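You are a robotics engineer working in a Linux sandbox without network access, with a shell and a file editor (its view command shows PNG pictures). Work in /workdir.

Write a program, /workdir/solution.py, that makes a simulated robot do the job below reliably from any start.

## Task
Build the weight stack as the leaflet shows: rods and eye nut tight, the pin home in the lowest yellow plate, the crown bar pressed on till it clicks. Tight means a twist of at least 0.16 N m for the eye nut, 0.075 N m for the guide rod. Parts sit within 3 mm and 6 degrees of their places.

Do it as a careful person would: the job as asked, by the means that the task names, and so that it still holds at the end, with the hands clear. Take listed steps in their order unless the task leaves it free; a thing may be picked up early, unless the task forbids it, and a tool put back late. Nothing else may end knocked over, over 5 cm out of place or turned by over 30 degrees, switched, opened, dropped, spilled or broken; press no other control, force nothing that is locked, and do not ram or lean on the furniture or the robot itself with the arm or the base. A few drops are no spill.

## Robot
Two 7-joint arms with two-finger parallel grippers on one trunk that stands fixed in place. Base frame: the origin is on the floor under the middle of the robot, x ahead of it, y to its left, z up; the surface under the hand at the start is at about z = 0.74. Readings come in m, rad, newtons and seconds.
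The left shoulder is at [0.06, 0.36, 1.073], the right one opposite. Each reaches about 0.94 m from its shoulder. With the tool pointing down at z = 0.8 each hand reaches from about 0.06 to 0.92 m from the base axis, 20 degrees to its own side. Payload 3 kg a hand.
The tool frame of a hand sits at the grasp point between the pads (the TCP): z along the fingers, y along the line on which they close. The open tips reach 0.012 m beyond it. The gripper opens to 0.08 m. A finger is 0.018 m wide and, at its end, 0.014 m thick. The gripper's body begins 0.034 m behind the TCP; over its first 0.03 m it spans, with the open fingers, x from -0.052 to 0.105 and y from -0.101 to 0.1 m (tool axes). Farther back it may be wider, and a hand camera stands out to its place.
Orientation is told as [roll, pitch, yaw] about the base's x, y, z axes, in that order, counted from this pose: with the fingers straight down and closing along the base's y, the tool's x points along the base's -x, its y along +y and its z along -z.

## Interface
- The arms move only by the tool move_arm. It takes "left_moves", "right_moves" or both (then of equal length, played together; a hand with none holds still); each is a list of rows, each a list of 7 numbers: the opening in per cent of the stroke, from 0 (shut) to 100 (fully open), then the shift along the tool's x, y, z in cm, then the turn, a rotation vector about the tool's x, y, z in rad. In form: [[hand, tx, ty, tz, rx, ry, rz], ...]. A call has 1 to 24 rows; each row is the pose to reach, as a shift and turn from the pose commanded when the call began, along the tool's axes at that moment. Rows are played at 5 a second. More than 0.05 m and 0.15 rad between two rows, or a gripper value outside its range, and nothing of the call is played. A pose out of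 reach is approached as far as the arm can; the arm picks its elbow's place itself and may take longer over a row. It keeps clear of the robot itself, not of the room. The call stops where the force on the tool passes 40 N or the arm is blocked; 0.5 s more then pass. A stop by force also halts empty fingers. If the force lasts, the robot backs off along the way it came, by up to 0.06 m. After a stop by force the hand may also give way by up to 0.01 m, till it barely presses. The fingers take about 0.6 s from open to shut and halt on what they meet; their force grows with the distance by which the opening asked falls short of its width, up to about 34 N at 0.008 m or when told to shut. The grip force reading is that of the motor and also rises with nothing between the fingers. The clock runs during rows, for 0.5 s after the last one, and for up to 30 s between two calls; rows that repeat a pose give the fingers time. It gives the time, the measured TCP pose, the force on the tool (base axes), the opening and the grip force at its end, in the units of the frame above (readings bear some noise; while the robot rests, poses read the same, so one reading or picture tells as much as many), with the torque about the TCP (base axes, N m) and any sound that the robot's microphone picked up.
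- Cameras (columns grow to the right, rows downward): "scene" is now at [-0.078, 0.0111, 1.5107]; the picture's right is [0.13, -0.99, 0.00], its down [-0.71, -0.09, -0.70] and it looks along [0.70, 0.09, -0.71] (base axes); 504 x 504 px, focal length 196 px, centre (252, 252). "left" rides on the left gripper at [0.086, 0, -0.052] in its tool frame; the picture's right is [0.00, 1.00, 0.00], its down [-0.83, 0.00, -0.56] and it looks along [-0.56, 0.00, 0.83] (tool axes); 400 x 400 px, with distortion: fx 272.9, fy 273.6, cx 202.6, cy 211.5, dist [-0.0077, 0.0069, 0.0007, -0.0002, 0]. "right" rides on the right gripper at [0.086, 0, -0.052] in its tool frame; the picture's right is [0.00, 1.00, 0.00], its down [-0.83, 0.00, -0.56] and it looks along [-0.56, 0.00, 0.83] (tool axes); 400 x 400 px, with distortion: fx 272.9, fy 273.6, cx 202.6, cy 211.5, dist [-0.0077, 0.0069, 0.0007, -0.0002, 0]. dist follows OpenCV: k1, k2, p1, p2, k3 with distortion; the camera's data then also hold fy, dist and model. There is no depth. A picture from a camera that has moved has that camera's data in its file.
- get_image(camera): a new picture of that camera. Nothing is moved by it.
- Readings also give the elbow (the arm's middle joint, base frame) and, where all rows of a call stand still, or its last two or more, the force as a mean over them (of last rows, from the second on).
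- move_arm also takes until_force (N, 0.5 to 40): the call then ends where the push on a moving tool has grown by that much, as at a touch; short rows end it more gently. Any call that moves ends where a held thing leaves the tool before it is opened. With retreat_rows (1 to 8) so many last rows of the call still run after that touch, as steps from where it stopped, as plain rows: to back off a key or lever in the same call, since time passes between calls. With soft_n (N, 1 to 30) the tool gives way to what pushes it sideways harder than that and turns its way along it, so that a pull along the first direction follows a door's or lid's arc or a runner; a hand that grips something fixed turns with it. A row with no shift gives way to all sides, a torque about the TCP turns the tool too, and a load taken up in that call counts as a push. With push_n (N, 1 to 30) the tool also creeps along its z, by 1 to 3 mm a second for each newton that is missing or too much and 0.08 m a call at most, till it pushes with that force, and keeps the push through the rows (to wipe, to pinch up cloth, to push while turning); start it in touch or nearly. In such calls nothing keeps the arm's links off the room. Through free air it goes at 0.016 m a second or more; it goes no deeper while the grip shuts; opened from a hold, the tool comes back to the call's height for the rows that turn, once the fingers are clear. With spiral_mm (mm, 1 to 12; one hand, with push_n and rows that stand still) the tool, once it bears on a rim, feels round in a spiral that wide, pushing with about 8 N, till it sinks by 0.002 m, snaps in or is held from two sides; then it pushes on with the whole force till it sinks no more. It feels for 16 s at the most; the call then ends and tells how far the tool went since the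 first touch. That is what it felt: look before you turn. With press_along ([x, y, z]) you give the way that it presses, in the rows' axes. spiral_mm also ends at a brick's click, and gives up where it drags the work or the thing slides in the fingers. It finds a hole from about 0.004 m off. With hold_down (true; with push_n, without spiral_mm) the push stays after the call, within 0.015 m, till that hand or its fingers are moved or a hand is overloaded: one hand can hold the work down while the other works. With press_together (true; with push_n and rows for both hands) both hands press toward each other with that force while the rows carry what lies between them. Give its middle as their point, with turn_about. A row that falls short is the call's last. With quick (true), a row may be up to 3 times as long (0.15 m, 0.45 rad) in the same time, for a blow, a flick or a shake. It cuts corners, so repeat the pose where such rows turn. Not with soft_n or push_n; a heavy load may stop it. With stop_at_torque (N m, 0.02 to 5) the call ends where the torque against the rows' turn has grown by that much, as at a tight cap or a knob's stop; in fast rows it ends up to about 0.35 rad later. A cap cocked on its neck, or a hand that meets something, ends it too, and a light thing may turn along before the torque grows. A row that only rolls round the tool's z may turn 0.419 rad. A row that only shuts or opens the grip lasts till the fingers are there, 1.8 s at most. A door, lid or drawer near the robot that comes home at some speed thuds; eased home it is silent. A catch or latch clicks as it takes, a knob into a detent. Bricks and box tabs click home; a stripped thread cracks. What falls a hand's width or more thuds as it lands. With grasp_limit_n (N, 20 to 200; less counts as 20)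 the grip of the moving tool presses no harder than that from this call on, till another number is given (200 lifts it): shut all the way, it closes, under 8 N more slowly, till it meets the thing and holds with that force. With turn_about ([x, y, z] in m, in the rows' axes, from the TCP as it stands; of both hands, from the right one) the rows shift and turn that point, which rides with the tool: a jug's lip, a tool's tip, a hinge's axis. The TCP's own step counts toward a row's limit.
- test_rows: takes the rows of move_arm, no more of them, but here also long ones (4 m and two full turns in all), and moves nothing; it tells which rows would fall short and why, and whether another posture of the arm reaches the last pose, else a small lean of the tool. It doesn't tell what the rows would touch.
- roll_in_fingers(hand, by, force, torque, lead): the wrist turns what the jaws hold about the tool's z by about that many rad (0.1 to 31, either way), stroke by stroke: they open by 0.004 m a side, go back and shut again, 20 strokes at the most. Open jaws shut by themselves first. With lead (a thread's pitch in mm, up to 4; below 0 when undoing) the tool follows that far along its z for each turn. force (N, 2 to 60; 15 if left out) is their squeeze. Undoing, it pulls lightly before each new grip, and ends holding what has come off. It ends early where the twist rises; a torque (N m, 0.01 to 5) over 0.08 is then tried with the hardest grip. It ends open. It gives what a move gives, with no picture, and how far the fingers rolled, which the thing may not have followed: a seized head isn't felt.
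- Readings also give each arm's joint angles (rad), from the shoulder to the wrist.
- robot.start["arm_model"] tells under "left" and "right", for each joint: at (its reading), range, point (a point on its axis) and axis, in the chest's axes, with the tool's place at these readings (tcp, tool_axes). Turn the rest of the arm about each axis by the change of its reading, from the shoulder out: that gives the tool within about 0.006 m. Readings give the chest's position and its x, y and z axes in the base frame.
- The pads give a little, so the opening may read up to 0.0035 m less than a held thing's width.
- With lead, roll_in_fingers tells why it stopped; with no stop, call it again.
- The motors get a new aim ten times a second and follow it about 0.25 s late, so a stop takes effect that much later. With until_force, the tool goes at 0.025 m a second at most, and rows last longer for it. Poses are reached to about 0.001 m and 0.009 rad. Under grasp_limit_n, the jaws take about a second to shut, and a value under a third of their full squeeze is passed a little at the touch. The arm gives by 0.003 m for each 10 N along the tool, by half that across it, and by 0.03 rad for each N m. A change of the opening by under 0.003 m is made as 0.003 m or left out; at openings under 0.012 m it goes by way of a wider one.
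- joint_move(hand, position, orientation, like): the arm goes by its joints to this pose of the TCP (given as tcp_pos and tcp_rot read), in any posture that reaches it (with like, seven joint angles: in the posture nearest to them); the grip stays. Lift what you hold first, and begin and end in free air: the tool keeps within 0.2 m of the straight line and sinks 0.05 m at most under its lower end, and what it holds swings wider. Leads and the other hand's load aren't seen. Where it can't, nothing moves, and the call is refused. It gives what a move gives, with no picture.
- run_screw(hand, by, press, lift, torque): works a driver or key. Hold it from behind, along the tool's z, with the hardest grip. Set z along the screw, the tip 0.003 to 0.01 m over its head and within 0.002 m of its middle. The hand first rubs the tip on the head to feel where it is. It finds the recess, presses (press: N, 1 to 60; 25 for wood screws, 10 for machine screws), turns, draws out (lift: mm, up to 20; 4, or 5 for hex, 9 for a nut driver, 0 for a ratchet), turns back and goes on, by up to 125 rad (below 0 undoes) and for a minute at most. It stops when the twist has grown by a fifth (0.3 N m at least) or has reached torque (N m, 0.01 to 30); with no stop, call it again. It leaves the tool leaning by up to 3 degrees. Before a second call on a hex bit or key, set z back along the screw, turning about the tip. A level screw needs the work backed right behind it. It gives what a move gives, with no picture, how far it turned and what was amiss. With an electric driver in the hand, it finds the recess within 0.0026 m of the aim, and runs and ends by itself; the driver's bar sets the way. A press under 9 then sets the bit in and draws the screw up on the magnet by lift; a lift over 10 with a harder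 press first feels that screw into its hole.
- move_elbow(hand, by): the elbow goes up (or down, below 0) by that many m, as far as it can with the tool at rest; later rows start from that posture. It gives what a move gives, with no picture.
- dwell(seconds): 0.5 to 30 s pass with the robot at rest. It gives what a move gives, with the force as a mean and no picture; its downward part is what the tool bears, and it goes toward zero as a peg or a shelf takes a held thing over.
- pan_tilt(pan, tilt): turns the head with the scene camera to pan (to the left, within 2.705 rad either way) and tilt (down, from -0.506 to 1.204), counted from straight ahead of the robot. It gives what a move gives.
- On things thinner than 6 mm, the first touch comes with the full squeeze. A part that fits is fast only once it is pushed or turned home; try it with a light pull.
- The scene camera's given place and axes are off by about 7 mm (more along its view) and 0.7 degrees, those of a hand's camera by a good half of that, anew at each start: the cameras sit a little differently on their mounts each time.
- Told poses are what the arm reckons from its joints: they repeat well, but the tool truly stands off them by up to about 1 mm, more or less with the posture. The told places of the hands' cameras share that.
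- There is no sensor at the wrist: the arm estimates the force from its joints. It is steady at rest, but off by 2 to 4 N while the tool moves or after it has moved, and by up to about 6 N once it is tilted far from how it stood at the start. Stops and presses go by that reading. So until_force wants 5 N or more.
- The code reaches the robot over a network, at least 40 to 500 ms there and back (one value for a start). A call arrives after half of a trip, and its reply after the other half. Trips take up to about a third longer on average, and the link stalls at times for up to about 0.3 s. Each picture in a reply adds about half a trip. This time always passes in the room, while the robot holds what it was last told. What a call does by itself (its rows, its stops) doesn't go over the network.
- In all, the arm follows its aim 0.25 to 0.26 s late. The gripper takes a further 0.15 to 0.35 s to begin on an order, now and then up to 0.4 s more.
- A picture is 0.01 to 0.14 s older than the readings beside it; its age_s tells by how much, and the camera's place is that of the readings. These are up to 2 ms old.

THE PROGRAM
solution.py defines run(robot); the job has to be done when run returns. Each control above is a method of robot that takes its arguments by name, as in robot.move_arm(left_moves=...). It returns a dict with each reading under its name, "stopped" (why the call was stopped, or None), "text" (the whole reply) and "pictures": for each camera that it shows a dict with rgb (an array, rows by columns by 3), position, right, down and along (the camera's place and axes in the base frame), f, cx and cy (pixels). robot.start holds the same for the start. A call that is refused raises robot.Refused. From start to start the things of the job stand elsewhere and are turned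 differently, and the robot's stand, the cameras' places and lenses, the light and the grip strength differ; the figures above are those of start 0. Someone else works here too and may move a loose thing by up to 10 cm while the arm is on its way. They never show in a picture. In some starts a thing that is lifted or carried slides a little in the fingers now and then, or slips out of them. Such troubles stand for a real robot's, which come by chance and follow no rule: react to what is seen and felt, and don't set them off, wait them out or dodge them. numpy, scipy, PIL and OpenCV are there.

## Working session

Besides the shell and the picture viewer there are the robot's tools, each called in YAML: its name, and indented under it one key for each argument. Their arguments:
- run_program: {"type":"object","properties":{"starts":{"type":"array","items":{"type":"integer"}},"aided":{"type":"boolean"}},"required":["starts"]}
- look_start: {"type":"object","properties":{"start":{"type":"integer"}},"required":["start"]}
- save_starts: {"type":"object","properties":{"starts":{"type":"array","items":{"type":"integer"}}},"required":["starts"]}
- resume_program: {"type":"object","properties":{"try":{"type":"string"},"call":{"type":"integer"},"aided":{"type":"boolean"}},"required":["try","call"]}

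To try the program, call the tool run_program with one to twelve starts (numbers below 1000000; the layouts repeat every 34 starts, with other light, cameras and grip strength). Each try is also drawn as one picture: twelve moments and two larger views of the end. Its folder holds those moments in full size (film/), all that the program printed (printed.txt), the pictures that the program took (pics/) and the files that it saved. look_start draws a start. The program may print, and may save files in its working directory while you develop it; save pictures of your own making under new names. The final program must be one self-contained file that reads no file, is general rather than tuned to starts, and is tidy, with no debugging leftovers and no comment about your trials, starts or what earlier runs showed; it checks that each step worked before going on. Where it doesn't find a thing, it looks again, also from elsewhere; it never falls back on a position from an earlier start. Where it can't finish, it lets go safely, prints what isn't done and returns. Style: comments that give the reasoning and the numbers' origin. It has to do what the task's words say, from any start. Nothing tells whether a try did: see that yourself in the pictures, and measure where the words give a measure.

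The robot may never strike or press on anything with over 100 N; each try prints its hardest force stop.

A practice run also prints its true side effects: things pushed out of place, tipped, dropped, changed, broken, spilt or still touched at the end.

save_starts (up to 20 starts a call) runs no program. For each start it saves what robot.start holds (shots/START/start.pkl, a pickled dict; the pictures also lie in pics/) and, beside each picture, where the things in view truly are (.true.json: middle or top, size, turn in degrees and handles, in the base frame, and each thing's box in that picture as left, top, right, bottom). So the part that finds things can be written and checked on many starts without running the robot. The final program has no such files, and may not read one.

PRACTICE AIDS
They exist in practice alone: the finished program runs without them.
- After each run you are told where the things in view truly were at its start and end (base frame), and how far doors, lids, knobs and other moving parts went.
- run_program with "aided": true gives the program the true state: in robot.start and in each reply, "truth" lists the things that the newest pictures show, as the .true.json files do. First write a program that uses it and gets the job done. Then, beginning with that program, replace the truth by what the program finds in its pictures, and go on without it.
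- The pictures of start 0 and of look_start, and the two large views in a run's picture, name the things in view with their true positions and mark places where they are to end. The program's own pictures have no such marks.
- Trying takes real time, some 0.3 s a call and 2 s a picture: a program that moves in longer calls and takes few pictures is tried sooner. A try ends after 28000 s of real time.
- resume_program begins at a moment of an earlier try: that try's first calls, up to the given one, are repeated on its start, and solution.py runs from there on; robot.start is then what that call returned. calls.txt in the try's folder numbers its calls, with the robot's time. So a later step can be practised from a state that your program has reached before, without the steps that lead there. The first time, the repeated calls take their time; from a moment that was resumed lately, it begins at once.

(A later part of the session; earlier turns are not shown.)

```bash
cd /workdir; grep -h RESULT tmp/tw/*_1.txt; cat lg.sh; cat tmp/tl.py; python3 tmp/tl.py 39 9 11 24
```

```text
RESULT 24_1 seed 1: OK cpu 43 {'calls': 783, 'looks': 180, 'rows': 7082, 'rolled': 3.101592653589793}
RESULT 37_11 seed 1: OK cpu 58 {'calls': 771, 'looks': 180, 'rows': 6938, 'rolled': 3.101592653589793}
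RESULT 37_14 seed 1: OK cpu 54 {'calls': 850, 'looks': 212, 'rows': 7680, 'rolled': 3.101592653589793}
RESULT 37_15 seed 1: OK cpu 36 {'calls': 726, 'looks': 170, 'rows': 6428, 'rolled': 3.101592653589793}
RESULT 37_16 seed 1: FAIL step 14 Hopeless('no head can be reached') cpu 34 {'calls': 580, 'looks': 145, 'rows': 5428}
RESULT 37_18 seed 1: FAIL step 14 Hopeless('the head could not be put in its place') cpu 74 {'calls': 679, 'looks': 180, 'rows': 6425}
RESULT 37_19 seed 1: OK cpu 41 {'calls': 756, 'looks': 177, 'rows': 6667, 'rolled': 3.101592653589793}
RESULT 37_20 seed 1: OK cpu 33 {'calls': 734, 'looks': 164, 'rows': 6314, 'rolled': 3.1015926535897935}
RESULT 37_23 seed 1: OK cpu 43 {'calls': 773, 'looks': 174, 'rows': 6769, 'rolled': 3.101592653589793}
RESULT 37_25 seed 1: OK cpu 49 {'calls': 851, 'looks': 206, 'rows': 7641, 'rolled': 3.101592653589793}
RESULT 37_26 seed 1: OK cpu 41 {'calls': 789, 'looks': 176, 'rows': 7000, 'rolled': 3.101592653589792}
RESULT 37_27 seed 1: OK cpu 30 {'calls': 647, 'looks': 134, 'rows': 5587, 'rolled': 3.1015926535897935}
RESULT 37_28 seed 1: OK cpu 44 {'calls': 818, 'looks': 192, 'rows': 7498, 'rolled': 3.101592653589793}
RESULT 38_0 seed 1: OK cpu 44 {'calls': 821, 'looks': 201, 'rows': 7397, 'rolled': 3.101592653589793}
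RESULT 38_10 seed 1: FAIL step 14 Hopeless('no head can be reached') cpu 42 {'calls': 564, 'looks': 161, 'rows': 5121}
RESULT 38_13 seed 1: OK cpu 96 {'calls': 1028, 'looks': 267, 'rows': 9662, 'rolled': 3.101592653589793}
RESULT 38_21 seed 1: FAIL step 14 Hopeless('the head could not be put in its place') cpu 71 {'calls': 739, 'looks': 199, 'rows': 6944}
RESULT 38_22 seed 1: OK cpu 46 {'calls': 738, 'looks': 172, 'rows': 6566, 'rolled': 3.1015926535897935}
RESULT 38_2 seed 1: OK cpu 43 {'calls': 734, 'looks': 168, 'rows': 6556, 'rolled': 3.101592653589792}
RESULT 38_30 seed 1: OK cpu 57 {'calls': 840, 'looks': 207, 'rows': 7485, 'rolled': 3.101592653589793}
RESULT 38_31 seed 1: FAIL step 14 Hopeless('the head could not be put in its place') cpu 86 {'calls': 729, 'looks': 198, 'rows': 6832}
RESULT 38_4 seed 1: OK cpu 32 {'calls': 656, 'looks': 142, 'rows': 5623, 'rolled': 3.1015926535897935}
RESULT 38_6 seed 1: OK cpu 48 {'calls': 775, 'looks': 185, 'rows': 6987, 'rolled': 3.101592653589793}
RESULT 38_7 seed 1: OK cpu 24 {'calls': 633, 'looks': 135, 'rows': 5354, 'rolled': 3.101592653589793}
RESULT 38_8 seed 1: OK cpu 38 {'calls': 760, 'looks': 186, 'rows': 6729, 'rolled': 3.101592653589793}
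RESULT w12 seed 1: FAIL step 1 Hopeless('no rod can be reached') cpu 10 {'calls': 112, 'looks': 38, 'rows': 1056}
RESULT w17 seed 1: FAIL step 14 Hopeless('no head can be reached') cpu 47 {'calls': 625, 'looks': 164, 'rows': 5884}
RESULT w24 seed 1: OK cpu 47 {'calls': 817, 'looks': 190, 'rows': 7451, 'rolled': 3.101592653589793}
RESULT w32 seed 1: OK cpu 48 {'calls': 828, 'looks': 206, 'rows': 7400, 'rolled': 3.101592653589793}
RESULT w3 seed 1: OK cpu 27 {'calls': 683, 'looks': 151, 'rows': 5615, 'rolled': 3.101592653589793}
RESULT w5 seed 1: OK cpu 31 {'calls': 718, 'looks': 167, 'rows': 6345, 'rolled': 3.101592653589793}
RESULT w9 seed 1: OK cpu 41 {'calls': 745, 'looks': 180, 'rows': 6713, 'rolled': 3.101592653589793}
#!/bin/bash
# lg.sh run start pattern before after
grep -v -e '^  ' -e '^Traceback' runs/$(printf %03d $1)_start$2/log.txt | sed -e "s/; the commanded pose is now the measured one//; s/ (the readings are from after the stop)//" | grep -m${6:-1} -B$4 -A$5 -e "$3" | cut -c1-200
import sys,re
n=int(sys.argv[1])
for s in sys.argv[2:]:
    L=open(f'/workdir/runs/{n:03d}_start{s}/log.txt').read().split('\n'); out=[]; print('== start',s)
    for i,l in enumerate(L):
        b=l.split('] ',1)[-1]; num=lambda t:[float(x) for x in re.findall(r'-?\d+\.?\d*(?:e-?\d+)?',t)]
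        if b.startswith('--- step'): print(' '.join(out)); out=[b[9:]]
        elif b.startswith('anchor') and L[i+1].split('] ',1)[-1].startswith('locate'):
            v=num(b); out.append('A(%.2f %.1f %.1f %.0f)'%(v[0],v[2],v[3],v[7]*1000))
        elif b.startswith('helper grip'): v=num(b); out.append('H(%.0f %.0f)'%(v[2],v[3]))
        elif b.startswith('follow base'): v=num(b); out.append('FB(%.2f %.1f %.1f %.0f)'%(v[0],v[1],v[2],v[4]*1000))
        elif b.startswith(('caught','TROUBLE','poke')): out.append(b[:4])
    print(' '.join(out))
== start 9

0 rod poke FB(0.99 -0.4 -0.3 -7) A(1.00 -0.3 0.8 -6)
1 rod poke FB(0.92 -0.0 0.1 -4) A(0.86 0.3 -0.6 -4)
2 buffer FB(0.95 -0.0 0.0 -4) A(0.85 -0.3 0.3 -1)
3 buffer A(0.83 0.1 0.3 -4)
4 red H(-3 -1) A(0.94 -0.7 0.7 1)
5 red H(-2 -2) A(0.93 -0.5 0.6 1)
6 red H(1 1) A(0.99 0.4 0.1 0)
7 red H(3 -1) A(0.96 -0.6 0.6 1)
8 yellow H(5 0) A(0.95 0.2 0.2 0)
9 yellow H(-3 -0) A(0.95 -0.5 0.7 -1)
10 yellow H(3 0) A(0.97 0.4 0.2 0)
11 green H(4 1) A(0.94 0.3 -0.0 -0)
12 green H(-2 -0) A(0.89 -0.6 0.5 1)
13 green H(-3 -2) A(0.91 -0.9 0.4 1)
14 head H(3 0) A(0.92 0.3 0.2 -1)
15 pin A(0.86 0.1 -0.2 -2) A(0.89 -0.0 0.0 -0)
16 nut
== start 11

0 rod poke FB(0.97 -0.4 -0.1 -6) A(0.99 -0.4 0.5 -6)
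1 rod poke FB(0.84 3.4 2.4 42) A(0.92 0.4 -1.0 0)
2 buffer A(0.84 -0.3 -0.0 2)
3 buffer A(0.92 -0.3 -0.1 -1)
4 red H(0 -1) A(0.93 -0.6 0.1 1)
5 red H(-5 0) A(0.93 -0.2 -0.7 -2)
6 red H(1 -1) A(0.95 -0.6 0.2 1)
7 red TROU FB(0.86 0.0 0.2 -0) H(1 -1) A(0.97 -0.5 0.4 1)
8 yellow H(-6 -1) A(0.93 0.1 -0.5 -2)
9 yellow H(-1 -3) A(0.96 -0.7 0.4 0)
10 yellow H(-6 -2) A(0.98 -0.0 -0.6 -2)
11 green H(1 -2) A(0.97 -0.7 0.5 1)
12 green H(2 -2) A(0.89 -0.5 0.3 0)
13 green H(-8 0) A(0.92 -0.1 -0.6 -3)
14 head H(-8 1) A(0.96 -0.1 -0.4 -2)
15 pin A(0.85 -0.2 -0.2 -1) A(0.88 -0.0 -0.0 0)
16 nut TROU FB(0.84 -0.1 0.3 -0) poke A(0.88 -0.0 -0.1 2) A(0.87 0.0 0.0 0)
17 buffer caug A(0.91 -0.1 0.1 1) A(0.91 -0.0 0.0 0)
18 buffer TROU FB(0.85 -0.2 -0.3 -1)
== start 24

0 rod poke poke FB(0.99 0.3 -0.2 0) A(1.00 0.5 -0.1 2)
1 rod poke FB(0.83 0.2 -0.0 1) A(0.89 1.4 -1.0 1)
2 buffer FB(0.89 0.4 -0.2 1) TROU FB(0.86 0.6 -0.1 1) TROU FB(0.88 0.3 -0.0 1) A(0.86 -0.3 -0.3 4)
3 buffer caug A(0.83 0.0 -0.4 -4)
4 red H(-2 -2) A(0.91 0.1 -1.0 -1)
5 red H(-0 3) A(0.93 0.2 -1.4 -3)
6 red H(-4 -2) A(0.92 0.2 -1.2 -1)
7 red TROU FB(0.85 0.5 -0.3 1) TROU FB(0.83 0.5 -0.2 1) TROU FB(0.84 0.4 -0.3 1) TROU FB(0.83 0.3 -0.0 1) TROU FB(0.85 0.4 -0.2 1) TROU FB(0.89 0.5 -0.2 1) TROU FB(0.85 0.4 0.0 1) TROU FB(0.88 0.1 0.0 1) TROU FB(0.87 0.4 -0.0 1) TROU
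```

```bash
cd /workdir; ./lg.sh 39 9 "step 16" 0 60; echo ======; ./lg.sh 39 11 "step 18" 0 60
```

```text
[816 1934s v135] --- step 16 nut
[817 1939s v135] swing home left [-2.1  1.8  2.3 -0.1 -0.7  0.3  0.7]
[818 1944s v135]    swung [ 0.0006 -0.0047 -0.0021  0.0006 -0.0031  0.0004  0.004 ] [ 0.0003 -0.0002  0.0001]
[826 1963s v138] confirm nut 0.53759617 [-0.4 -0.3 -2.1]
[826 1963s v138]    last 0.3457 81
[834 1982s v138] put aside nut [ 0.63  -0.15   0.751] 3.142 0.0004068 True
[844 2002s v141] confirm nut 0.56747717 [ 7.   1.2 -0.1]
[844 2002s v141]    last 0.5484 62
[844 2002s v141] void nut 0.05977 True
[849 2016s v143] swing home right [ 0.324 -0.031 -0.291 -0.003 -0.218  0.015  0.194]
[850 2018s v143]    swung [ 0.0106  0.002  -0.0103 -0.0004 -0.0101 -0.006   0.007 ] [-0.0002 -0.0001  0.0004]
[854 2027s v144] confirm nut 0.64522994 [-0.544  0.3    0.974]
[854 2027s v144]    last 0.4776 67
[857 2032s v144] drag nut left [ 0.636 -0.149  0.752] [ 0.607 -0.119  0.751] 0 [ 0.  0. -1.]
[859 2036s v144]    !! move_arm stops so far: 1, the hardest at 40 N | stopped in row 4 (left hand): touch
[868 2059s v147] found nut 0.6035749 [ 0.606 -0.119  0.753] [ 0.     0.97  -0.242]
[875 2074s v150] confirm nut 0.62429374 [-0.235 -0.242 -1.147]
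[875 2074s v150]    last 0.6 80
[884 2093s v150] put aside nut [ 0.605 -0.125  0.751] 3.142 7.224e-05 True
[894 2112s v153] confirm nut 0.5777334 [ 6.   2.5 -0.3]
[894 2112s v153]    last 0.5085 59
[894 2112s v153] void nut 0.06013 True
[901 2128s v156] confirm nut 0.61448705 [-0.155 -0.079  0.501]
[901 2128s v156]    last 0.5625 80
[910 2147s v156] put aside nut [ 0.605 -0.125  0.751] 3.142 0.0002019 True
[920 2167s v159] confirm nut 0.56386894 [ 5.6  2.4 -0.1]
[920 2167s v159]    last 0.55 60
[920 2167s v159] void nut 0.06008 True
[927 2182s v162] confirm nut 0.6127554 [-0.029  0.267  0.518]
[927 2182s v162]    last 0.5625 80
[933 2197s v162] put aside nut [ 0.605 -0.125  0.751] 3.142 0.0005921 True
[943 2217s v165] confirm nut 0.58302534 [ 5.8  3.3 -0.2]
[943 2217s v165]    last 0.5254 59
[943 2217s v165] void nut 0.05871 True
[950 2232s v168] confirm nut 0.5909713 [ 0.0134  0.0017 -0.0228]
[950 2232s v168]    last 0.575 80
[959 2251s v168] put aside nut [ 0.605 -0.125  0.751] 3.142 0.0006405 True
[969 2271s v171] confirm nut 0.5989779 [5.6 3.6 0.6]
[969 2271s v171]    last 0.5088 57
[969 2271s v171] void nut 0.0591 True
[976 2286s v174] confirm nut 0.6068104 [ 0.314 -0.123 -1.091]
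[976 2286s v174]    last 0.5875 80
[982 2301s v174] put aside nut [ 0.605 -0.125  0.751] 3.142 0.0004995 True
[991 2320s v177] confirm nut 0.5860978 [6.1 3.  0.5]
[991 2320s v177]    last 0.5789 57
[991 2320s v177] void nut 0.05695 True
[998 2336s v180] confirm nut 0.6141703 [-0.179  0.039 -0.699]
[998 2336s v180]    last 0.6 80
[1006 2353s v180] put aside nut [ 0.605 -0.125  0.751] 3.142 0.00073 True
[1015 2373s v183] confirm nut 0.5676279 [-1.7  2.2 -0.7]
[1015 2373s v183]    last 0.5135 74
[1015 2373s v183] void nut 0.06661 True
[1022 2388s v186] confirm nut 0.60652363 [-0.129 -0.05   0.871]
[1022 2388s v186]    last 0.525 80
[1031 2407s v186] put aside nut [ 0.605 -0.125  0.751] 3.142 0.0006274 True
[1033 2410s v186] Traceback (most recent call last):
<run_path>.Hopeless: no nut can be reached

======
[1172 2975s v187] --- step 18 buffer
[1181 3002s v190] confirm buffer 0.9484 [-0.466  0.149  0.   ]
[1181 3002s v190]    last 0.9183 66
[1185 3009s v190] drag buffer right [ 0.907 -0.315  0.747] [ 0.878 -0.3    0.747] 0 [ 0.392 -0.188 -0.9  ]
[1187 3014s v190]    !! move_arm stopped in row 6 (right hand): touch
[1195 3032s v193] found buffer 0.9887 [ 0.898 -0.304  0.747] [0. 0. 1.]
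[1198 3037s v194] confirm buffer 0.7435 [-0.023   0.2295  0.    ]
[1198 3037s v194]    last 0.8871 68
[1206 3056s v194]    !! move_arm heard: thud | stopped in row 19 (right hand): the held thing left the tool
[1206 3056s v194] TROUBLE buffer right arm: stopped in row 19 (right hand): the held thing left the tool
[1217 3082s v197]   fallen? buffer 0.73899037 0.6538 204 [ 0.789 -0.158  0.754] [-0.384 -0.195  0.903]
[1217 3082s v197]   fallen? buffer 0.73899037 0.657 204 [ 0.79  -0.158  0.754] [-0.451  0.031  0.892]
[1217 3082s v197]   fallen? buffer 0.73899037 0.6484 204 [ 0.79  -0.158  0.754] [-0.373  0.227  0.9  ]
[1217 3082s v197]   fallen? buffer 0.73899037 0.6624 204 [ 0.79  -0.158  0.754] [-0.208  0.397  0.894]
[1217 3082s v197]   fallen? buffer 0.73899037 0.6505 204 [ 0.79  -0.158  0.754] [0.078 0.458 0.885]
[1217 3082s v197]   fallen? buffer 0.7569899 0.6935 204 [ 0.79  -0.158  0.754] [-0.152  0.51   0.846]
[1217 3082s v197]   fallen? buffer 0.7479342 0.668 184 [ 0.79  -0.158  0.754] [-0.217  0.449  0.867]
[1217 3082s v197]   fallen? buffer 0.7443251 0.6661 204 [ 0.79  -0.158  0.754] [0.04  0.549 0.835]
[1217 3082s v197]   fallen? buffer 0.73441476 0.6628 184 [ 0.79  -0.158  0.754] [-0.367  0.329  0.87 ]
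[1217 3082s v197]   fallen? buffer 0.72669566 0.6645 204 [ 0.79  -0.158  0.754] [0.194 0.525 0.829]
[1217 3082s v197]   fallen? buffer 0.7482461 0.9247 204 [ 0.79  -0.158  0.754] [0.003 1.    0.012]
[1217 3082s v197]   fallen? buffer 0.7441133 0.6629 204 [ 0.79  -0.158  0.754] [-0.034 -0.987  0.156]
[1217 3082s v197]   fallen? buffer 0.7345558 0.9172 204 [ 0.79  -0.158  0.754] [-0.001 -1.     0.008]
[1217 3082s v197]   fallen? buffer 0.7293783 0.9172 204 [ 0.79  -0.158  0.754] [0.    1.    0.007]
[1217 3082s v197]   fallen? buffer 0.7285715 0.632 184 [ 0.79  -0.157  0.754] [-0.01  -0.934  0.358]
[1217 3082s v197] found buffer 0.9247 [ 0.79  -0.158  0.754] [0.003 1.    0.012]
[1222 3100s v199] follow base 0.8454 [-0.171  -0.2991  0.    ] -0.0007535 2
[1256 3155s v215] found crown 0.9579 [0.467 0.1   0.746] [0. 0. 1.]
[1256 3155s v215]   fallen? buffer 0.6491181 0.6101 272 [ 0.79  -0.159  0.754] [-0.032  0.16   0.987]
[1256 3155s v215]   fallen? buffer 0.6491181 0.6278 272 [ 0.791 -0.159  0.754] [0.067 0.17  0.983]
[1256 3155s v215]   fallen? buffer 0.6491181 0.6391 272 [ 0.791 -0.159  0.754] [0.121 0.108 0.987]
[1256 3155s v215]   fallen? buffer 0.6491181 0.6181 272 [ 0.791 -0.159  0.754] [0.18  0.032 0.983]
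[1256 3155s v215]   fallen? buffer 0.6491181 0.6145 272 [ 0.791 -0.159  0.754] [ 0.165 -0.049  0.985]
[1256 3155s v215]   fallen? buffer 0.6876292 0.6129 272 [ 0.789 -0.158  0.754] [0.001 0.392 0.92 ]
[1256 3155s v215]   fallen? buffer 0.67779696 0.629 272 [ 0.79  -0.159  0.754] [0.084 0.181 0.98 ]
[1256 3155s v215]   fallen? buffer 0.66751975 0.6028 272 [ 0.788 -0.158  0.754] [0.036 0.355 0.934]
[1256 3155s v215]   fallen? buffer 0.6637562 0.6218 272 [ 0.79  -0.159  0.754] [0.087 0.225 0.97 ]
[1256 3155s v215]   fallen? buffer 0.6459293 0.6089 272 [ 0.789 -0.158  0.754] [0.041 0.307 0.951]
[1256 3155s v215]   fallen? buffer 0.72248924 0.8984 272 [ 0.79  -0.159  0.754] [-0.002 -1.     0.024]
[1256 3155s v215]   fallen? buffer 0.72040355 0.8984 272 [ 0.79  -0.159  0.754] [0.    1.    0.024]
[1256 3155s v215]   fallen? buffer 0.71956825 0.8984 272 [ 0.79  -0.159  0.754] [ 0.004 -1.     0.025]
[1256 3155s v215]   fallen? buffer 0.7120582 0.8984 272 [ 0.79  -0.159  0.754] [-0.006  1.     0.025]
[1256 3155s v215]   fallen? buffer 0.687154 0.8956 272 [ 0.79  -0.159  0.754] [0.006 1.    0.023]
[1256 3155s v215] found buffer 0.8984 [ 0.79  -0.159  0.754] [-0.002 -1.     0.024]
[1290 3216s v231] swing home right [-0.2854 -0.0204  0.253  -0.0038  0.187   0.0145 -0.1708]
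[1291 3218s v231]    swung [ 0.0056  0.0036 -0.007  -0.0038 -0.005   0.0015  0.0002] [ 0.     -0.      0.0003]
[1291 3218s v231] found crown 0.9529 [0.467 0.1   0.746] [0. 0. 1.]
[1291 3218s v231]   fallen? buffer 0.5336195 0.5968 272 [ 0.79  -0.159  0.755] [-0.12   0.199  0.973]
[1291 3218s v231]   fallen? buffer 0.5336195 0.5835 272 [ 0.79  -0.159  0.755] [0.017 0.241 0.97 ]
[1291 3218s v231]   fallen? buffer 0.5336195 0.5915 272 [ 0.79  -0.159  0.755] [0.13  0.204 0.97 ]
[1291 3218s v231]   fallen? buffer 0.5336195 0.5903 272 [ 0.79  -0.159  0.755] [0.187 0.131 0.974]
[1291 3218s v231]   fallen? buffer 0.5336195 0.6052 272 [ 0.79  -0.159  0.755] [0.235 0.004 0.972]
[1291 3218s v231]   fallen? buffer 0.57595146 0.6069 272 [ 0.79  -0.159  0.754] [-0.056  0.479  0.876]
[1291 3218s v231]   fallen? buffer 0.56578267 0.6343 272 [ 0.79  -0.159  0.755] [0.11  0.259 0.96 ]
[1291 3218s v231]   fallen? buffer 0.55913067 0.6387 272 [ 0.789 -0.159  0.754] [0.077 0.4   0.913]
[1291 3218s v231]   fallen? buffer 0.55141 0.6185 272 [ 0.79  -0.159  0.755] [0.079 0.301 0.95 ]
[1291 3218s v231]   fallen? buffer 0.54039735 0.6258 272 [ 0.789 -0.159  0.754] [0.096 0.307 0.947]
[1291 3218s v231]   fallen? buffer 0.60192966 0.9069 272 [ 0.789 -0.159  0.755] [-0.002 -1.     0.02 ]
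[1291 3218s v231]   fallen? buffer 0.5992559 0.9097 272 [ 0.789 -0.159  0.755] [0.    1.    0.021]
[1291 3218s v231]   fallen? buffer 0.5942638 0.9097 272 [ 0.789 -0.159  0.755] [ 0.004 -1.     0.022]
[1291 3218s v231]   fallen? buffer 0.5866013 0.9153 272 [ 0.789 -0.159  0.755] [-0.005  1.     0.023]
```

```bash
cd /workdir; ./lg.sh 39 24 "step 7" 0 70; echo =====; ./lg.sh 39 11 "step 1 " 0 30
```

```text
[565 1458s v101] --- step 7 red
[571 1489s v102] confirm buffer 0.8903 [-0.2868  0.0137  0.    ]
[571 1489s v102]    last 0.8887 68
[579 1508s v102] put aside buffer [ 0.563 -0.199  0.747] 0 -1.071e-05 True
[589 1533s v105] confirm red 0.9695 [-1.137 -0.055  0.   ]
[589 1533s v105]    last 1 73
[592 1538s v105] drag red right [ 0.863 -0.256  0.746] [ 0.844 -0.209  0.746] 0.08 [ 0.405 -0.158 -0.9  ]
[594 1543s v105]    !! move_arm stopped in row 6 (right hand): touch
[597 1554s v105]    !! move_arm heard: thud, thud
[602 1564s v108] found red 0.9731 [ 0.832 -0.208  0.746] [0. 0. 1.]
[609 1580s v111] confirm red 0.9631 [ 0.055 -0.382  0.   ]
[609 1580s v111]    last 0.9779 136
[614 1589s v111]    !! move_arm stopped in row 8 (right hand): touch
[614 1589s v111] TROUBLE red the fingers met something beside the red
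[619 1600s v111] swing home right [ 0.549 -0.106 -0.482 -0.01  -0.377  0.075  0.334]
[620 1602s v111]    swung [ 0.0105 -0.0052 -0.0089  0.0038 -0.0099 -0.0023  0.0041] [ 0.0001  0.0001 -0.0001]
[625 1615s v113] follow base 0.8473 [ 0.476 -0.276  0.   ] 0.0008308 2
[632 1631s v116] confirm red 0.974 [-0.0646  0.11    0.    ]
[632 1631s v116]    last 0.9559 136
[637 1640s v116]    !! move_arm stopped in row 8 (right hand): touch
[637 1640s v116] TROUBLE red the fingers met something beside the red
[641 1650s v116] swing home right [ 0.368 -0.045 -0.332 -0.007 -0.239  0.035  0.223]
[642 1651s v116]    swung [ 0.0045 -0.0012 -0.0029 -0.0002 -0.0029  0.0007  0.0011] [ 0.0004  0.0002 -0.    ]
[647 1664s v118] follow base 0.8325 [ 0.456 -0.18   0.   ] 0.001056 2
[658 1706s v121] confirm red 0.9766 [-0.1507  0.0955  0.    ]
[658 1706s v121]    last 0.9862 145
[659 1708s v121] drag red right [ 0.831 -0.208  0.746] [ 0.831 -0.178  0.746] 0 [ 0.301 -0.314 -0.9  ]
[661 1712s v121]    !! move_arm stopped in row 5 (right hand): touch
[671 1737s v124] found red 0.9765 [ 0.832 -0.181  0.746] [0. 0. 1.]
[678 1754s v127] confirm red 0.9745 [ 0.0276 -0.1558  0.    ]
[678 1754s v127]    last 0.9781 137
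[683 1762s v127]    !! move_arm stopped in row 4 (right hand): touch
[683 1762s v127] TROUBLE red the fingers met something beside the red
[687 1771s v127] swing home right [ 0.301 -0.022 -0.271 -0.01  -0.194  0.026  0.167]
[688 1772s v127]    swung [ 0.0085 -0.0052 -0.0089  0.0038 -0.0019 -0.0043  0.0031] [ 0.0002 -0.0001 -0.0001]
[693 1786s v129] follow base 0.8416 [ 0.396 -0.306  0.   ] 0.001199 2
[700 1801s v132] confirm red 0.9702 [-0.1341  0.0941  0.    ]
[700 1801s v132]    last 0.9781 137
[705 1810s v132]    !! move_arm stopped in row 8 (right hand): touch
[705 1810s v132] TROUBLE red the fingers met something beside the red
[710 1825s v132] swing home right [ 0.326 -0.032 -0.288 -0.012 -0.215  0.038  0.191]
[711 1827s v132]    swung [ 0.0085 -0.0012 -0.0069  0.0018 -0.0069 -0.0023  0.0031] [ 0.0004 -0.0001 -0.0005]
[716 1840s v134] swing home left [-0.2674 -0.0181  0.2368 -0.0008  0.1849  0.0073 -0.1711]
[717 1842s v134]    swung [ 0.0086  0.0049 -0.0052 -0.0028 -0.0051  0.0003  0.0069] [ 0.0001 -0.0003  0.    ]
[717 1842s v134] follow base 0.8267 [ 0.31  -0.024  0.   ] 0.001103 2
[724 1857s v137] confirm red 0.9638 [ 0.058  -0.0909  0.    ]
[724 1857s v137]    last 0.9781 137
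[729 1865s v137]    !! move_arm stopped in row 4 (right hand): touch
[729 1865s v137] TROUBLE red the fingers met something beside the red
[734 1875s v137] swing home right [ 0.2925 -0.0292 -0.2649 -0.0002 -0.1879  0.0187  0.1721]
[735 1877s v137]    swung [ 0.0065 -0.0012 -0.0049  0.0018 -0.0049 -0.0003  0.0081] [ 0.0002  0.0003 -0.    ]
[740 1890s v139] follow base 0.8529 [ 0.395 -0.177  0.   ] 0.001135 2
[747 1906s v142] confirm red 0.9702 [-0.0018  0.0192  0.    ]
[747 1906s v142]    last 1 137
[752 1914s v142]    !! move_arm stopped in row 4 (right hand): touch
[752 1914s v142] TROUBLE red the fingers met something beside the red
[761 1936s v144] follow base 0.8922 [ 0.451 -0.154  0.   ] 0.0005094 2
[768 1954s v147] confirm red 0.9468 [ 0.0556 -0.0402  0.    ]
[768 1954s v147]    last 0.9927 137
[772 1960s v147]    !! move_arm stopped in row 4 (right hand): touch
[772 1960s v147] TROUBLE red the fingers met something beside the red
[776 1969s v147] swing home right [ 0.32  -0.032 -0.288 -0.001 -0.209  0.022  0.186]
[777 1970s v147]    swung [ 0.0085 -0.0012 -0.0089 -0.0002 -0.0029  0.0027  0.0011] [-0. -0. -0.]
[782 1984s v149] follow base 0.848 [0.439 0.027 0.   ] 0.000822 2
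[789 2000s v152] confirm red 0.9681 [-0.0261  0.1611  0.    ]
[789 2000s v152]    last 0.9781 137
[794 2008s v152]    !! move_arm stopped in row 4 (right hand): touch
[794 2008s v152] TROUBLE red the fingers met something beside the red
[798 2016s v152] swing home right [ 0.2755 -0.0292 -0.2459  0.0018 -0.1869  0.0137  0.1701]
[799 2018s v152]    swung [ 0.0135 -0.0052 -0.0089  0.0048 -0.0099 -0.0043  0.0131] [ 0.0002  0.0004 -0.0002]
[804 2032s v154] swing home left [-0.2784 -0.0251  0.2498 -0.0008  0.1869  0.0103 -0.1751]
=====
[217 618s v47] --- step 1 rod
[223 630s v49] fixture rod 0.927 0.8958 [ 0.162 -1.232  0.597] [-0.0008 -0.0032 -0.003 ]
[232 649s v50] regard rod 0.9589 73 [-2.2  1.1  0.1] [-0.0018  0.0159 -0.    ] [1.01  0.077 0.438] [0.0007 0.0044 0.01  ] 0.9589
[234 652s v51] anchor 0.8357 207 [-0.305 -0.121  0.698] [ 0.0017 -0.0008 -0.0041] [0.0797 0.0961 0.2706]
[236 656s v52] anchor 0.8306 242 [-0.175  0.702 -0.032] [ 0.0033  0.0002 -0.0054] [0.0822 0.0818 0.1013]
[236 656s v52] regard rod 0.8079 151 [ 0.393  0.483 -0.061] [-0.0007  0.0036 -0.0001] [0.1868 0.0753 0.129 ] [0.0007 0.0012 0.01  ] 0.8079
[243 670s v52]    !! move_arm stopped in row 6 (left hand): touch
[243 670s v52] rim -1.009
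[247 676s v52]    !! move_arm stopped in row 6 (left hand): touch
[247 676s v52] poke rod 0 0 3.7 3.7 [ 4.5 -1.1 -2.9]
[251 688s v52]    !! move_arm stopped in row 5 (left hand): touch
[251 688s v52] pull rod False -0.1 [-2.7 -1.  -1.6]
[259 761s v52]    !! roll_in_fingers fingers rolled: 17.453 | strokes: 7
[260 821s v52]    !! roll_in_fingers fingers rolled: 15.708 | strokes: 6
[261 845s v52]    !! roll_in_fingers fingers rolled: 1.536 | strokes: 3 | stopped: the twist at the wrist rose to the torque asked for
[268 865s v54] follow base 0.8426 [3.4 2.4 0. ] 0.04181 2
[270 868s v55] anchor 0.915 247 [ 0.363 -1.003 -1.365] [ 0.0008 -0.0025  0.0001] [0.269 0.315 0.234]
[270 868s v55] locate rod 0.8558 104 [-0.302  0.257  1.1  ] [-0.0032  0.0026  0.    ] [0.258 0.319 0.224] 0.8558
[272 871s v55] === checkpoint 4 call 272 cpu 22 q3 0.312 -0.042
[272 871s v55] --- step 2 buffer
[275 881s v56] confirm buffer 0.5935 [-0.596 -0.627  0.   ]
[275 881s v56]    last 0.9097 68
[285 901s v57] regard buffer 0.8762 48 [ 2.4 -0.   0.1] [-0.0082 -0.0269 -0.0041] [0.212  0.1043 0.1588] [0.0084 0.0095 0.0096] 0.8762
[285 901s v57] sides [([0.025, -0.041, -0.049], 149), ([0.025, 0.019, -0.049], 150)]
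[289 906s v59] anchor 0.7425 299 [ 0.285  0.301 -0.442] [ 0.0005 -0.0001 -0.0015] [0.0573 0.0586 0.2475]
[289 906s v59] regard buffer 0.819 48 [-0.179 -0.346 -0.393] [-0.0033 -0.0082 -0.0018] [0.2176 0.1054 0.1456] [0.0086 0.0098 0.0097] 0.819
[296 920s v59]    !! move_arm heard: thud
[301 935s v60] anchor 0.8439 173 [-0.2658 -0.0265  0.1362] [0.0017 0.001  0.0024] [0.1201 0.0464 0.0911]
[301 935s v60] locate buffer 1 41 [-0.148 -0.444  0.313] [ 0.012  -0.0015  0.    ] [0.079 0.331 0.227] 1
[303 938s v60] === checkpoint 5 call 303 cpu 25 q3 0.003 -0.042
[303 938s v60] --- step 3 buffer
```

```bash
cd /workdir; cat show.py; python3 show.py 39_9 4 1 151 152 153 154 155 156 157 159; cp tmp/a.png tmp/a9.png; python3 show.py 39_24 4 1 102 103 104 105 106 107 108 111; cp tmp/a.png tmp/a24.png
```

```text
exec(open('/workdir/dev.py').read())
run=R(*map(int,sys.argv[1].split("_"))) if "_" in sys.argv[1] else int(sys.argv[1]); cols=int(sys.argv[2]); k=float(sys.argv[3]); ims=[]
for a in sys.argv[4:]:
    for i in (range(int(a.split('-')[0]),int(a.split('-')[1])+1) if '-' in a else [int(a)]):
        try: v=rview(run,i)
        except FileNotFoundError: continue
        im=cv2.resize(np.ascontiguousarray(v.rgb[::-1,::-1]),None,fx=k,fy=k,interpolation=cv2.INTER_CUBIC if k>=1 else cv2.INTER_AREA); cv2.putText(im,f'{i}{v.side[0]}',(3,16),0,.6,(255,0,0),2); ims.append(im)
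save('a.png',grid(ims,cols))
```

View /workdir/tmp/a9.png

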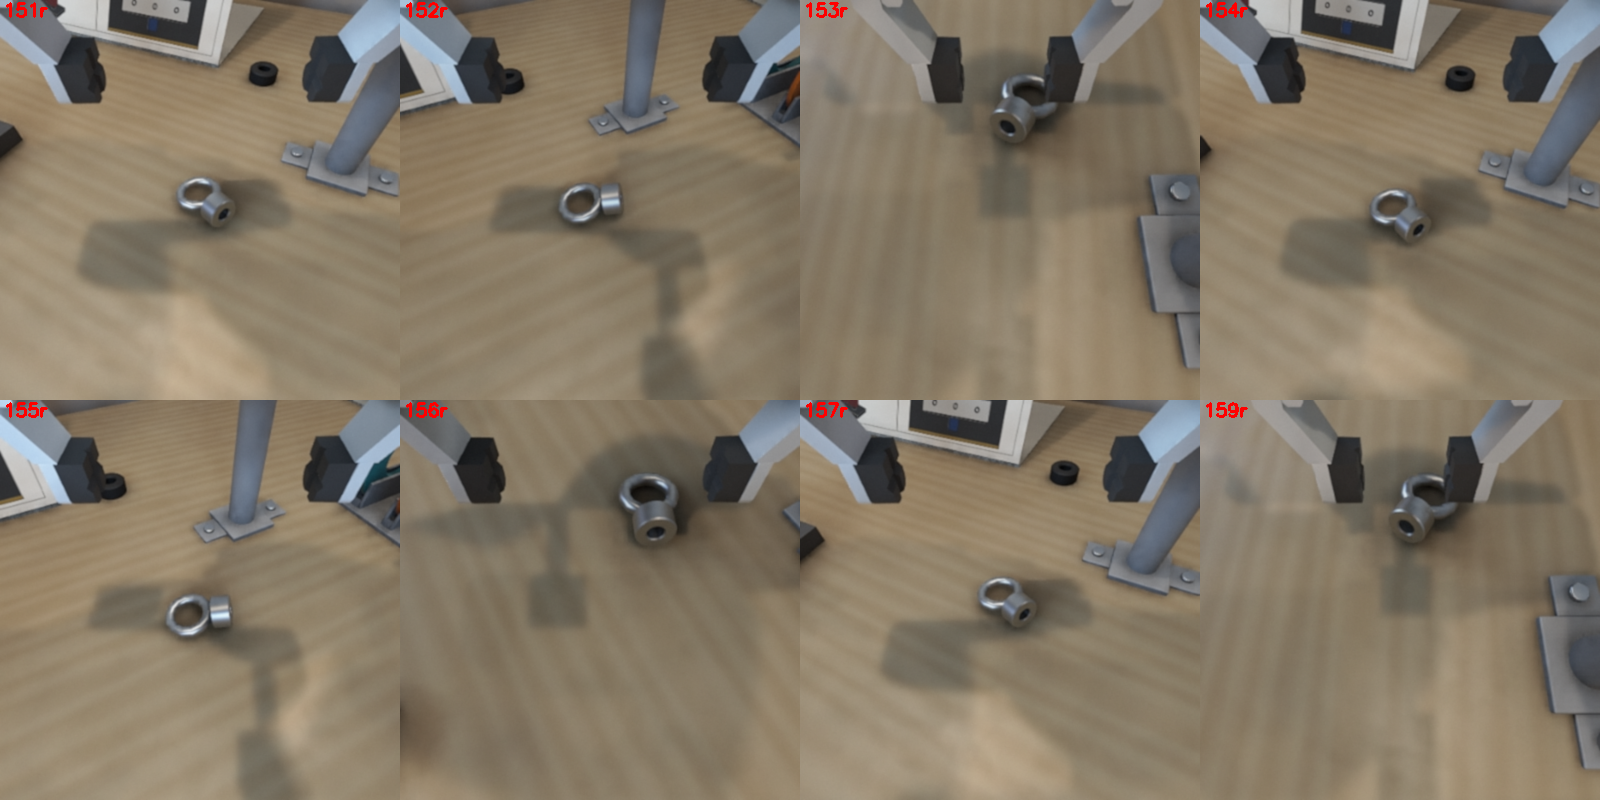

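View /workdir/tmp/a24.png

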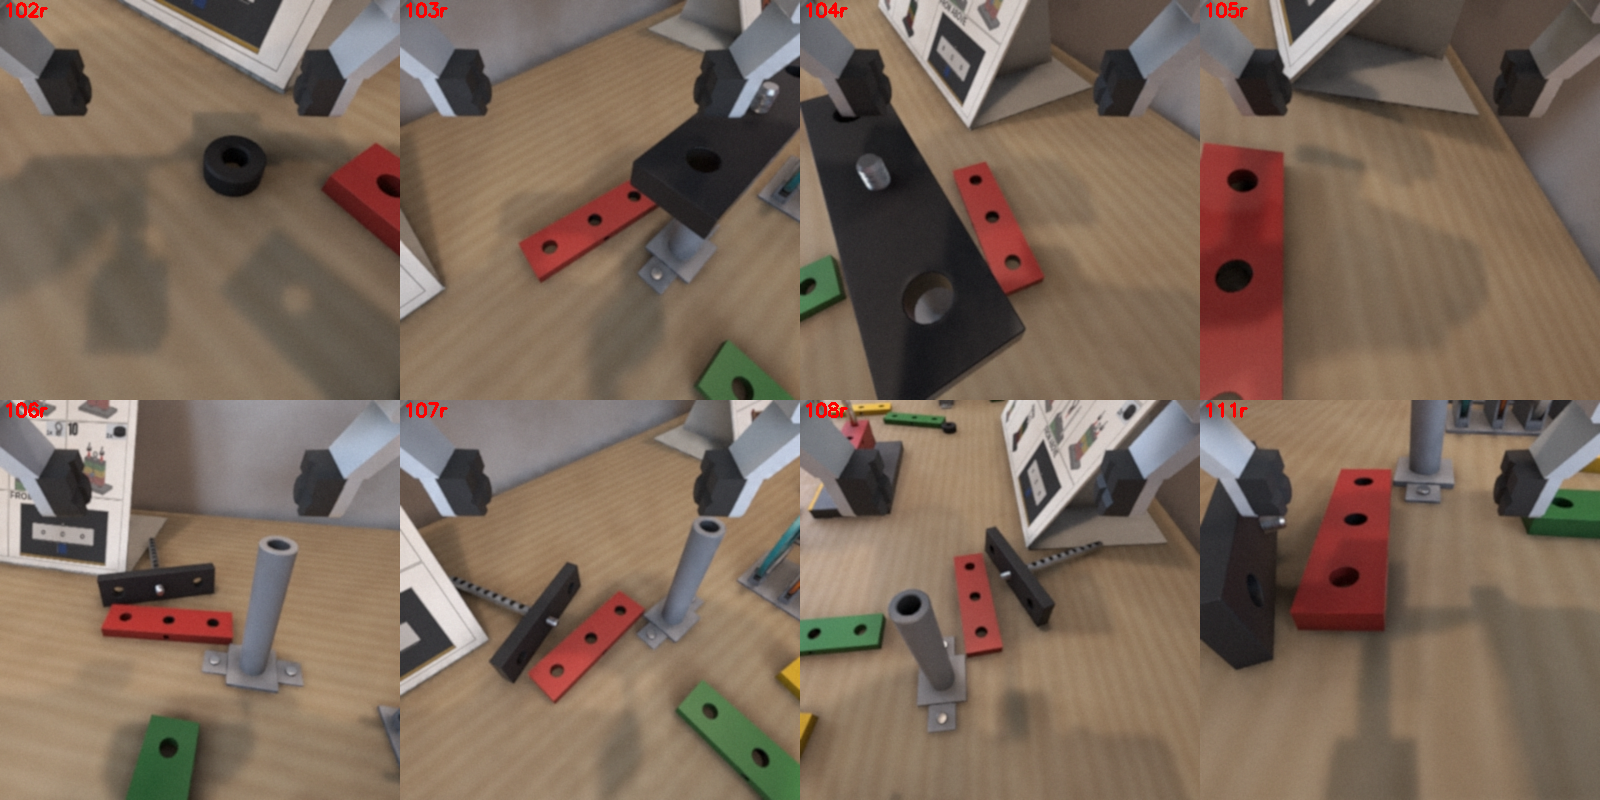

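```bash
cd /workdir; python3 tmp/tl.py 39 32; ./lg.sh 39 32 "step 15" 0 60; ./lg.sh 39 33 "hardest" 6 6; grep -n "^85[5-9] \|^860 " runs/039_start9/calls.txt | cut -c1-300
```

```text
== start 32
TROU TROU
0 rod poke poke FB(0.97 2.1 -4.2 16) A(0.96 0.1 1.0 0)
1 rod TROU FB(0.96 -0.0 -0.2 -0) poke FB(0.93 -0.1 0.1 1) A(0.84 -0.2 -0.8 2)
2 buffer A(0.81 -0.2 0.0 5)
3 buffer TROU FB(0.92 -0.2 0.1 0) A(0.79 -0.2 0.2 2)
4 red H(5 2) A(0.94 -0.5 -0.6 6)
5 red caug H(-4 2) A(0.96 0.0 0.3 2)
6 red H(-1 0) A(0.95 0.5 0.4 2)
7 red H(-3 -0) A(0.95 -0.3 -0.3 6)
8 yellow H(-4 -2) A(0.97 -0.3 -0.1 6)
9 yellow H(-5 -2) A(0.98 -0.5 -0.2 6)
10 yellow H(-3 -1) A(0.95 -0.4 -0.4 6)
11 green H(-4 -3) A(0.96 -0.3 -0.4 5)
12 green H(2 0) A(0.94 0.4 0.4 2)
13 green H(-1 -0) A(0.89 -0.2 -0.3 5)
14 head H(6 0) A(0.91 0.0 0.3 2)
15 pin A(0.88 -0.1 0.3 3) A(0.88 -0.0 0.0 0)
16 nut poke poke A(0.76 -0.5 0.6 5) A(0.78 -0.1 0.3 0)
17 buffer TROU FB(0.90 -0.3 0.2 0) caug A(0.86 -0.2 0.6 3) A(0.87 0.0 -0.0 0) A(0.90 0.0 0.3 2)
18 buffer caug A(0.79 -0.7 0.2 2) A(0.79 0.0 -0.0 0) A(0.87 -0.3 0.5 2)
19 crown A(0.89 0.6 0.3 3) A(0.88 0.0 -0.1 -0) A(0.88 -0.2 0.2 2)
[894 2035s v156] --- step 15 pin
[898 2047s v157] confirm pin 0.8519 [ 4.5 -1.   0. ]
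[898 2047s v157]    last 0.8704 54
[913 2080s v158] anchor 0.478 182 [-0.921 -0.507  0.239] [-0.0016  0.0003 -0.0166] [0.245  0.1007 0.0797]
[915 2085s v159] anchor 0.4439 784 [-0.6 -1.7  1.2] [-0.0027  0.0038  0.0008] [0.14  0.354 0.251]
[915 2085s v159] regard pin 0.8525 61 [ 0.4 -0.2 -1.5] [-0.0015  0.0382 -0.0047] [0.1572 0.173  0.204 ] [0.0096 0.0077 0.007 ] 0.8525
[920 2094s v159] slide pin 0.015
[932 2111s v159] slide pin 0
[934 2115s v159] pin push [5.4 0.4 0.2] [-6.3 -1.7  1.1]
[935 2116s v159] pin push [5.5 0.4 0.2] [-6.  -1.8  1. ]
[939 2122s v160] anchor 0.8793 116 [-0.087  0.315 -0.092] [ 0.0018 -0.0013  0.0027] [0.1432 0.0932 0.2708]
[939 2122s v160] locate pin 0.9032 31 [-1.5  1.2 -1.9] [-0.     -0.013  -0.0288] [0.4   0.334 0.453] 0.9032
[939 2122s v160] anchor 0.8803 117 [-0.0129  0.0032 -0.0407] [ 0.0002 -0.0007  0.0002] [0.14   0.0926 0.2659]
[939 2122s v160] locate pin 0.9032 31 [-1.5  1.2 -1.8] [ 0.     -0.0133 -0.0294] [0.398 0.334 0.453] 0.9032
[941 2124s v160] === checkpoint 18 call 941 cpu 61 q3 -0.178 -0.182
[941 2124s v160] --- step 16 nut
[949 2140s v163] confirm nut 0.6180587 [ 3.3 -0.9 -0.2]
[949 2140s v163]    last 0.6667 81
[961 2165s v164] regard nut 0.6786 56 [ 1.28  -0.377  0.007] [0.0747 0.0017 0.    ] [0.808 0.878 0.265] [0.0102 0.0068 0.0098] 0.6786
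[965 2174s v165] regard nut 0.646 113 [-1.449  0.781  0.172] [-0.0024  0.009  -0.0038] [0.241 0.315 0.115] [0.0056 0.0039 0.0093] 0.646
[982 2208s v166] anchor 0.6393 183 [-0.339 -0.157  0.663] [0.0017 0.0027 0.0068] [0.0593 0.0428 0.0595]
[984 2212s v167] anchor 0.8194 155 [-0.  -1.6 -0.1] [-0.0013 -0.0024 -0.0006] [0.16  0.363 0.175]
[984 2212s v167] regard nut 0.626 131 [-1.125  0.31   1.203] [-0.0064  0.0657  0.0002] [0.336 0.274 0.108] [0.0071 0.0087 0.01  ] 0.626
[991 2226s v167]    !! move_arm stopped in row 5 (left hand): touch
[991 2226s v167] poke nut 0 0 0.3936 0.3936 [-0.8 -1.2  0.5]
[996 2232s v167]    !! move_arm stopped in row 6 (left hand): touch
[997 2234s v167]    !! move_arm stopped in row 5 (left hand): touch
[997 2234s v167] poke nut 0.0018 0 2.594 2.594 [-0.7 -1.6 -1.1]
[1000 2240s v167]    !! move_arm stopped in row 5 (left hand): touch
[1000 2240s v167] pull nut False -0.1 [ 6.9 -3.3 -2.4]
[1005 2248s v167] ring 2.272 0.0062 [ 7.5 -7.8 -0.6] [-1.9  0.7 45.9] 0.981
[1012 2260s v167] ring 2.267 0.0062 [ 9.  -9.9  0.3] [-2.1  0.4 46. ] 1.011
[1019 2273s v167] ring 2.266 0.0063 [ 6.7 -8.4 -0.7] [-2.   0.5 45.8] 1.018
[1026 2285s v167] ring 2.271 0.0062 [ 5.3 -8.2  0.2] [-2.1  0.3 46.2] 1.028
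[1033 2298s v167] ring 2.269 0.0062 [ 6.2 -8.5 -1.3] [-2.1  0.4 46.3] 1.044
[1040 2310s v167] ring 2.267 0.006 [ 5.  -9.4 -0.4] [-1.9  0.6 46.4] 1.047
[1047 2322s v167] ring 2.269 0.006 [ 6.2 -7.3 -0.8] [-2.2  0.7 46.4] 1.068
[1054 2335s v167] ring 2.264 0.006 [ 5.3 -7.7 -0.7] [-2.2  0.3 46. ] 1.066
[1061 2347s v167] ring 2.267 0.006 [ 8.  -8.7 -0.6] [-2.1  0.5 46.4] 1.072
[1068 2359s v167] ring 2.268 0.006 [ 7.6 -9.3 -0.7] [-2.1  0.7 46.5] 1.08
[1075 2371s v167] ring 2.264 0.006 [ 6.2 -7.7 -0.2] [-2.2  0.5 46.6] 1.077
[1082 2384s v167] ring 2.264 0.006 [ 6.1 -8.1 -0.4] [-2.2  0.7 46.2] 1.077
[1083 2391s v167]    !! roll_in_fingers fingers rolled: 1.396 | strokes: 2
[1083 2391s v167] roll 2.264 1.394 0.8605 0 0.0132 -0.03141
[1087 2397s v167] ring 0.8605 0.0062 [ 1.  -1.9  0.7] [-0.6 -0.3 37. ] -0.271
[1088 2411s v167]    !! roll_in_fingers fingers rolled: 1.065 | strokes: 3 | stopped: the twist at the wrist rose to the torque asked for
[1088 2411s v167] roll 0.8605 1.5 -0.5705 1 0.0133 -0.04021
[1089 2423s v167]    !! roll_in_fingers fingers rolled: 0.017 | strokes: 2 | stopped: the twist at the wrist rose to the torque asked for
[1089 2423s v167] roll -0.5705 0.2 -0.6595 2 0.0134 -0.04021
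[1094 2432s v168] anchor 0.7619 189 [-0.473  0.593  0.017] [ 0.0033 -0.001   0.0053] [0.1869 0.1367 0.0809]
[1094 2432s v168] locate nut 0.8364 55 [-0.283 -0.322 -1.227] [-0.004 -0.019 -0.625] [0.228 0.385 0.171] 0.8364
[1094 2432s v168] anchor 0.7778 189 [-0.082  0.331  0.001] [ 0.0013 -0.001   0.0005] [0.0982 0.1359 0.0845]
[1094 2432s v168] locate pin 0.7105 38 [-2.   1.1 -2. ] [-0.     -0.0298 -0.0191] [0.391 0.348 0.478] 0.7105
[1096 2434s v168] === checkpoint 19 call 1096 cpu 65 q3 0.377 -0.175
[1096 2434s v168] --- step 17 buffer
[1097 2438s v168] swing home left [-0.339 -0.031  0.302 -0.008  0.222  0.027 -0.202]
[1098 2439s v168]    swung [ 0.0049  0.0004 -0.0072 -0.0007 -0.005   0.0008  0.0002] [-0.0002  0.0001 -0.0002]
[1101 2446s v169] confirm buffer 0.6097 [0.2571 0.1972 0.    ]
[1101 2446s v169]    last 0.9097 68
[1112 2467s v170] regard buffer 0.8463 47 [ 1.039  0.433 -0.562] [ 0.0022 -0.0138  0.0015] [0.2502 0.1065 0.1531] [0.0087 0.0096 0.0094] 0.8463
[1112 2467s v170] TROUBLE buffer the buffer has swung too far in the hand
[628 1580s v110]    swung [ 0.0053  0.0007 -0.0052 -0.0005 -0.0032  0.0012  0.0001] [-0.0001 -0.     -0.0002]
[635 1595s v113] confirm yellow 0.9093 [0.697 0.272 0.   ]
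[635 1595s v113]    last 0.9416 137
[644 1615s v113] put aside yellow [ 0.562 -0.4    0.746] -0.7854 -6.23e-05 True
[649 1620s v114] confirm yellow 0.8832 [1.6 1.7 0. ]
[649 1620s v114]    last 0.9562 137
[654 1629s v114]    !! move_arm stops so far: 1, the hardest at 41 N | stopped in row 1 (right hand): the force on the tool passed its limit at 41 N
[654 1629s v114] jaws stopped right 0.0358 27.4 [ 2.1 -1.   0.8]
[660 1642s v115] regard yellow 0.9107 112 [ 1.425  0.155 -0.871] [-0.0018  0.0012 -0.0019] [0.0394 0.0436 0.0476] [0.0052 0.001  0.0007] 0.9107
[660 1642s v115] sides [([-0.0, -0.06, -0.04], 149), ([-0.0, 0.075, -0.04], 148)]
[664 1647s v117] anchor 0.7879 297 [0.409 0.357 0.363] [ 0.0001 -0.0001  0.0023] [0.0433 0.0403 0.0976]
[664 1647s v117] regard yellow 0.9115 113 [0.073 0.718 0.419] [-0.     -0.0007  0.0022] [0.0412 0.0405 0.0461] [0.0053 0.001  0.0006] 0.9115
[673 1668s v117] helper grip 0.0358 27 [2.7 1.1 0.1]
855:855 2029.4 s move_arm
856:856 2030.8 s move_arm
857:857 2032.1 s move_arm
858:858 2034.7 s move_arm
859:859 2036.3 s move_arm
860:860 2039.4 s move_arm
```

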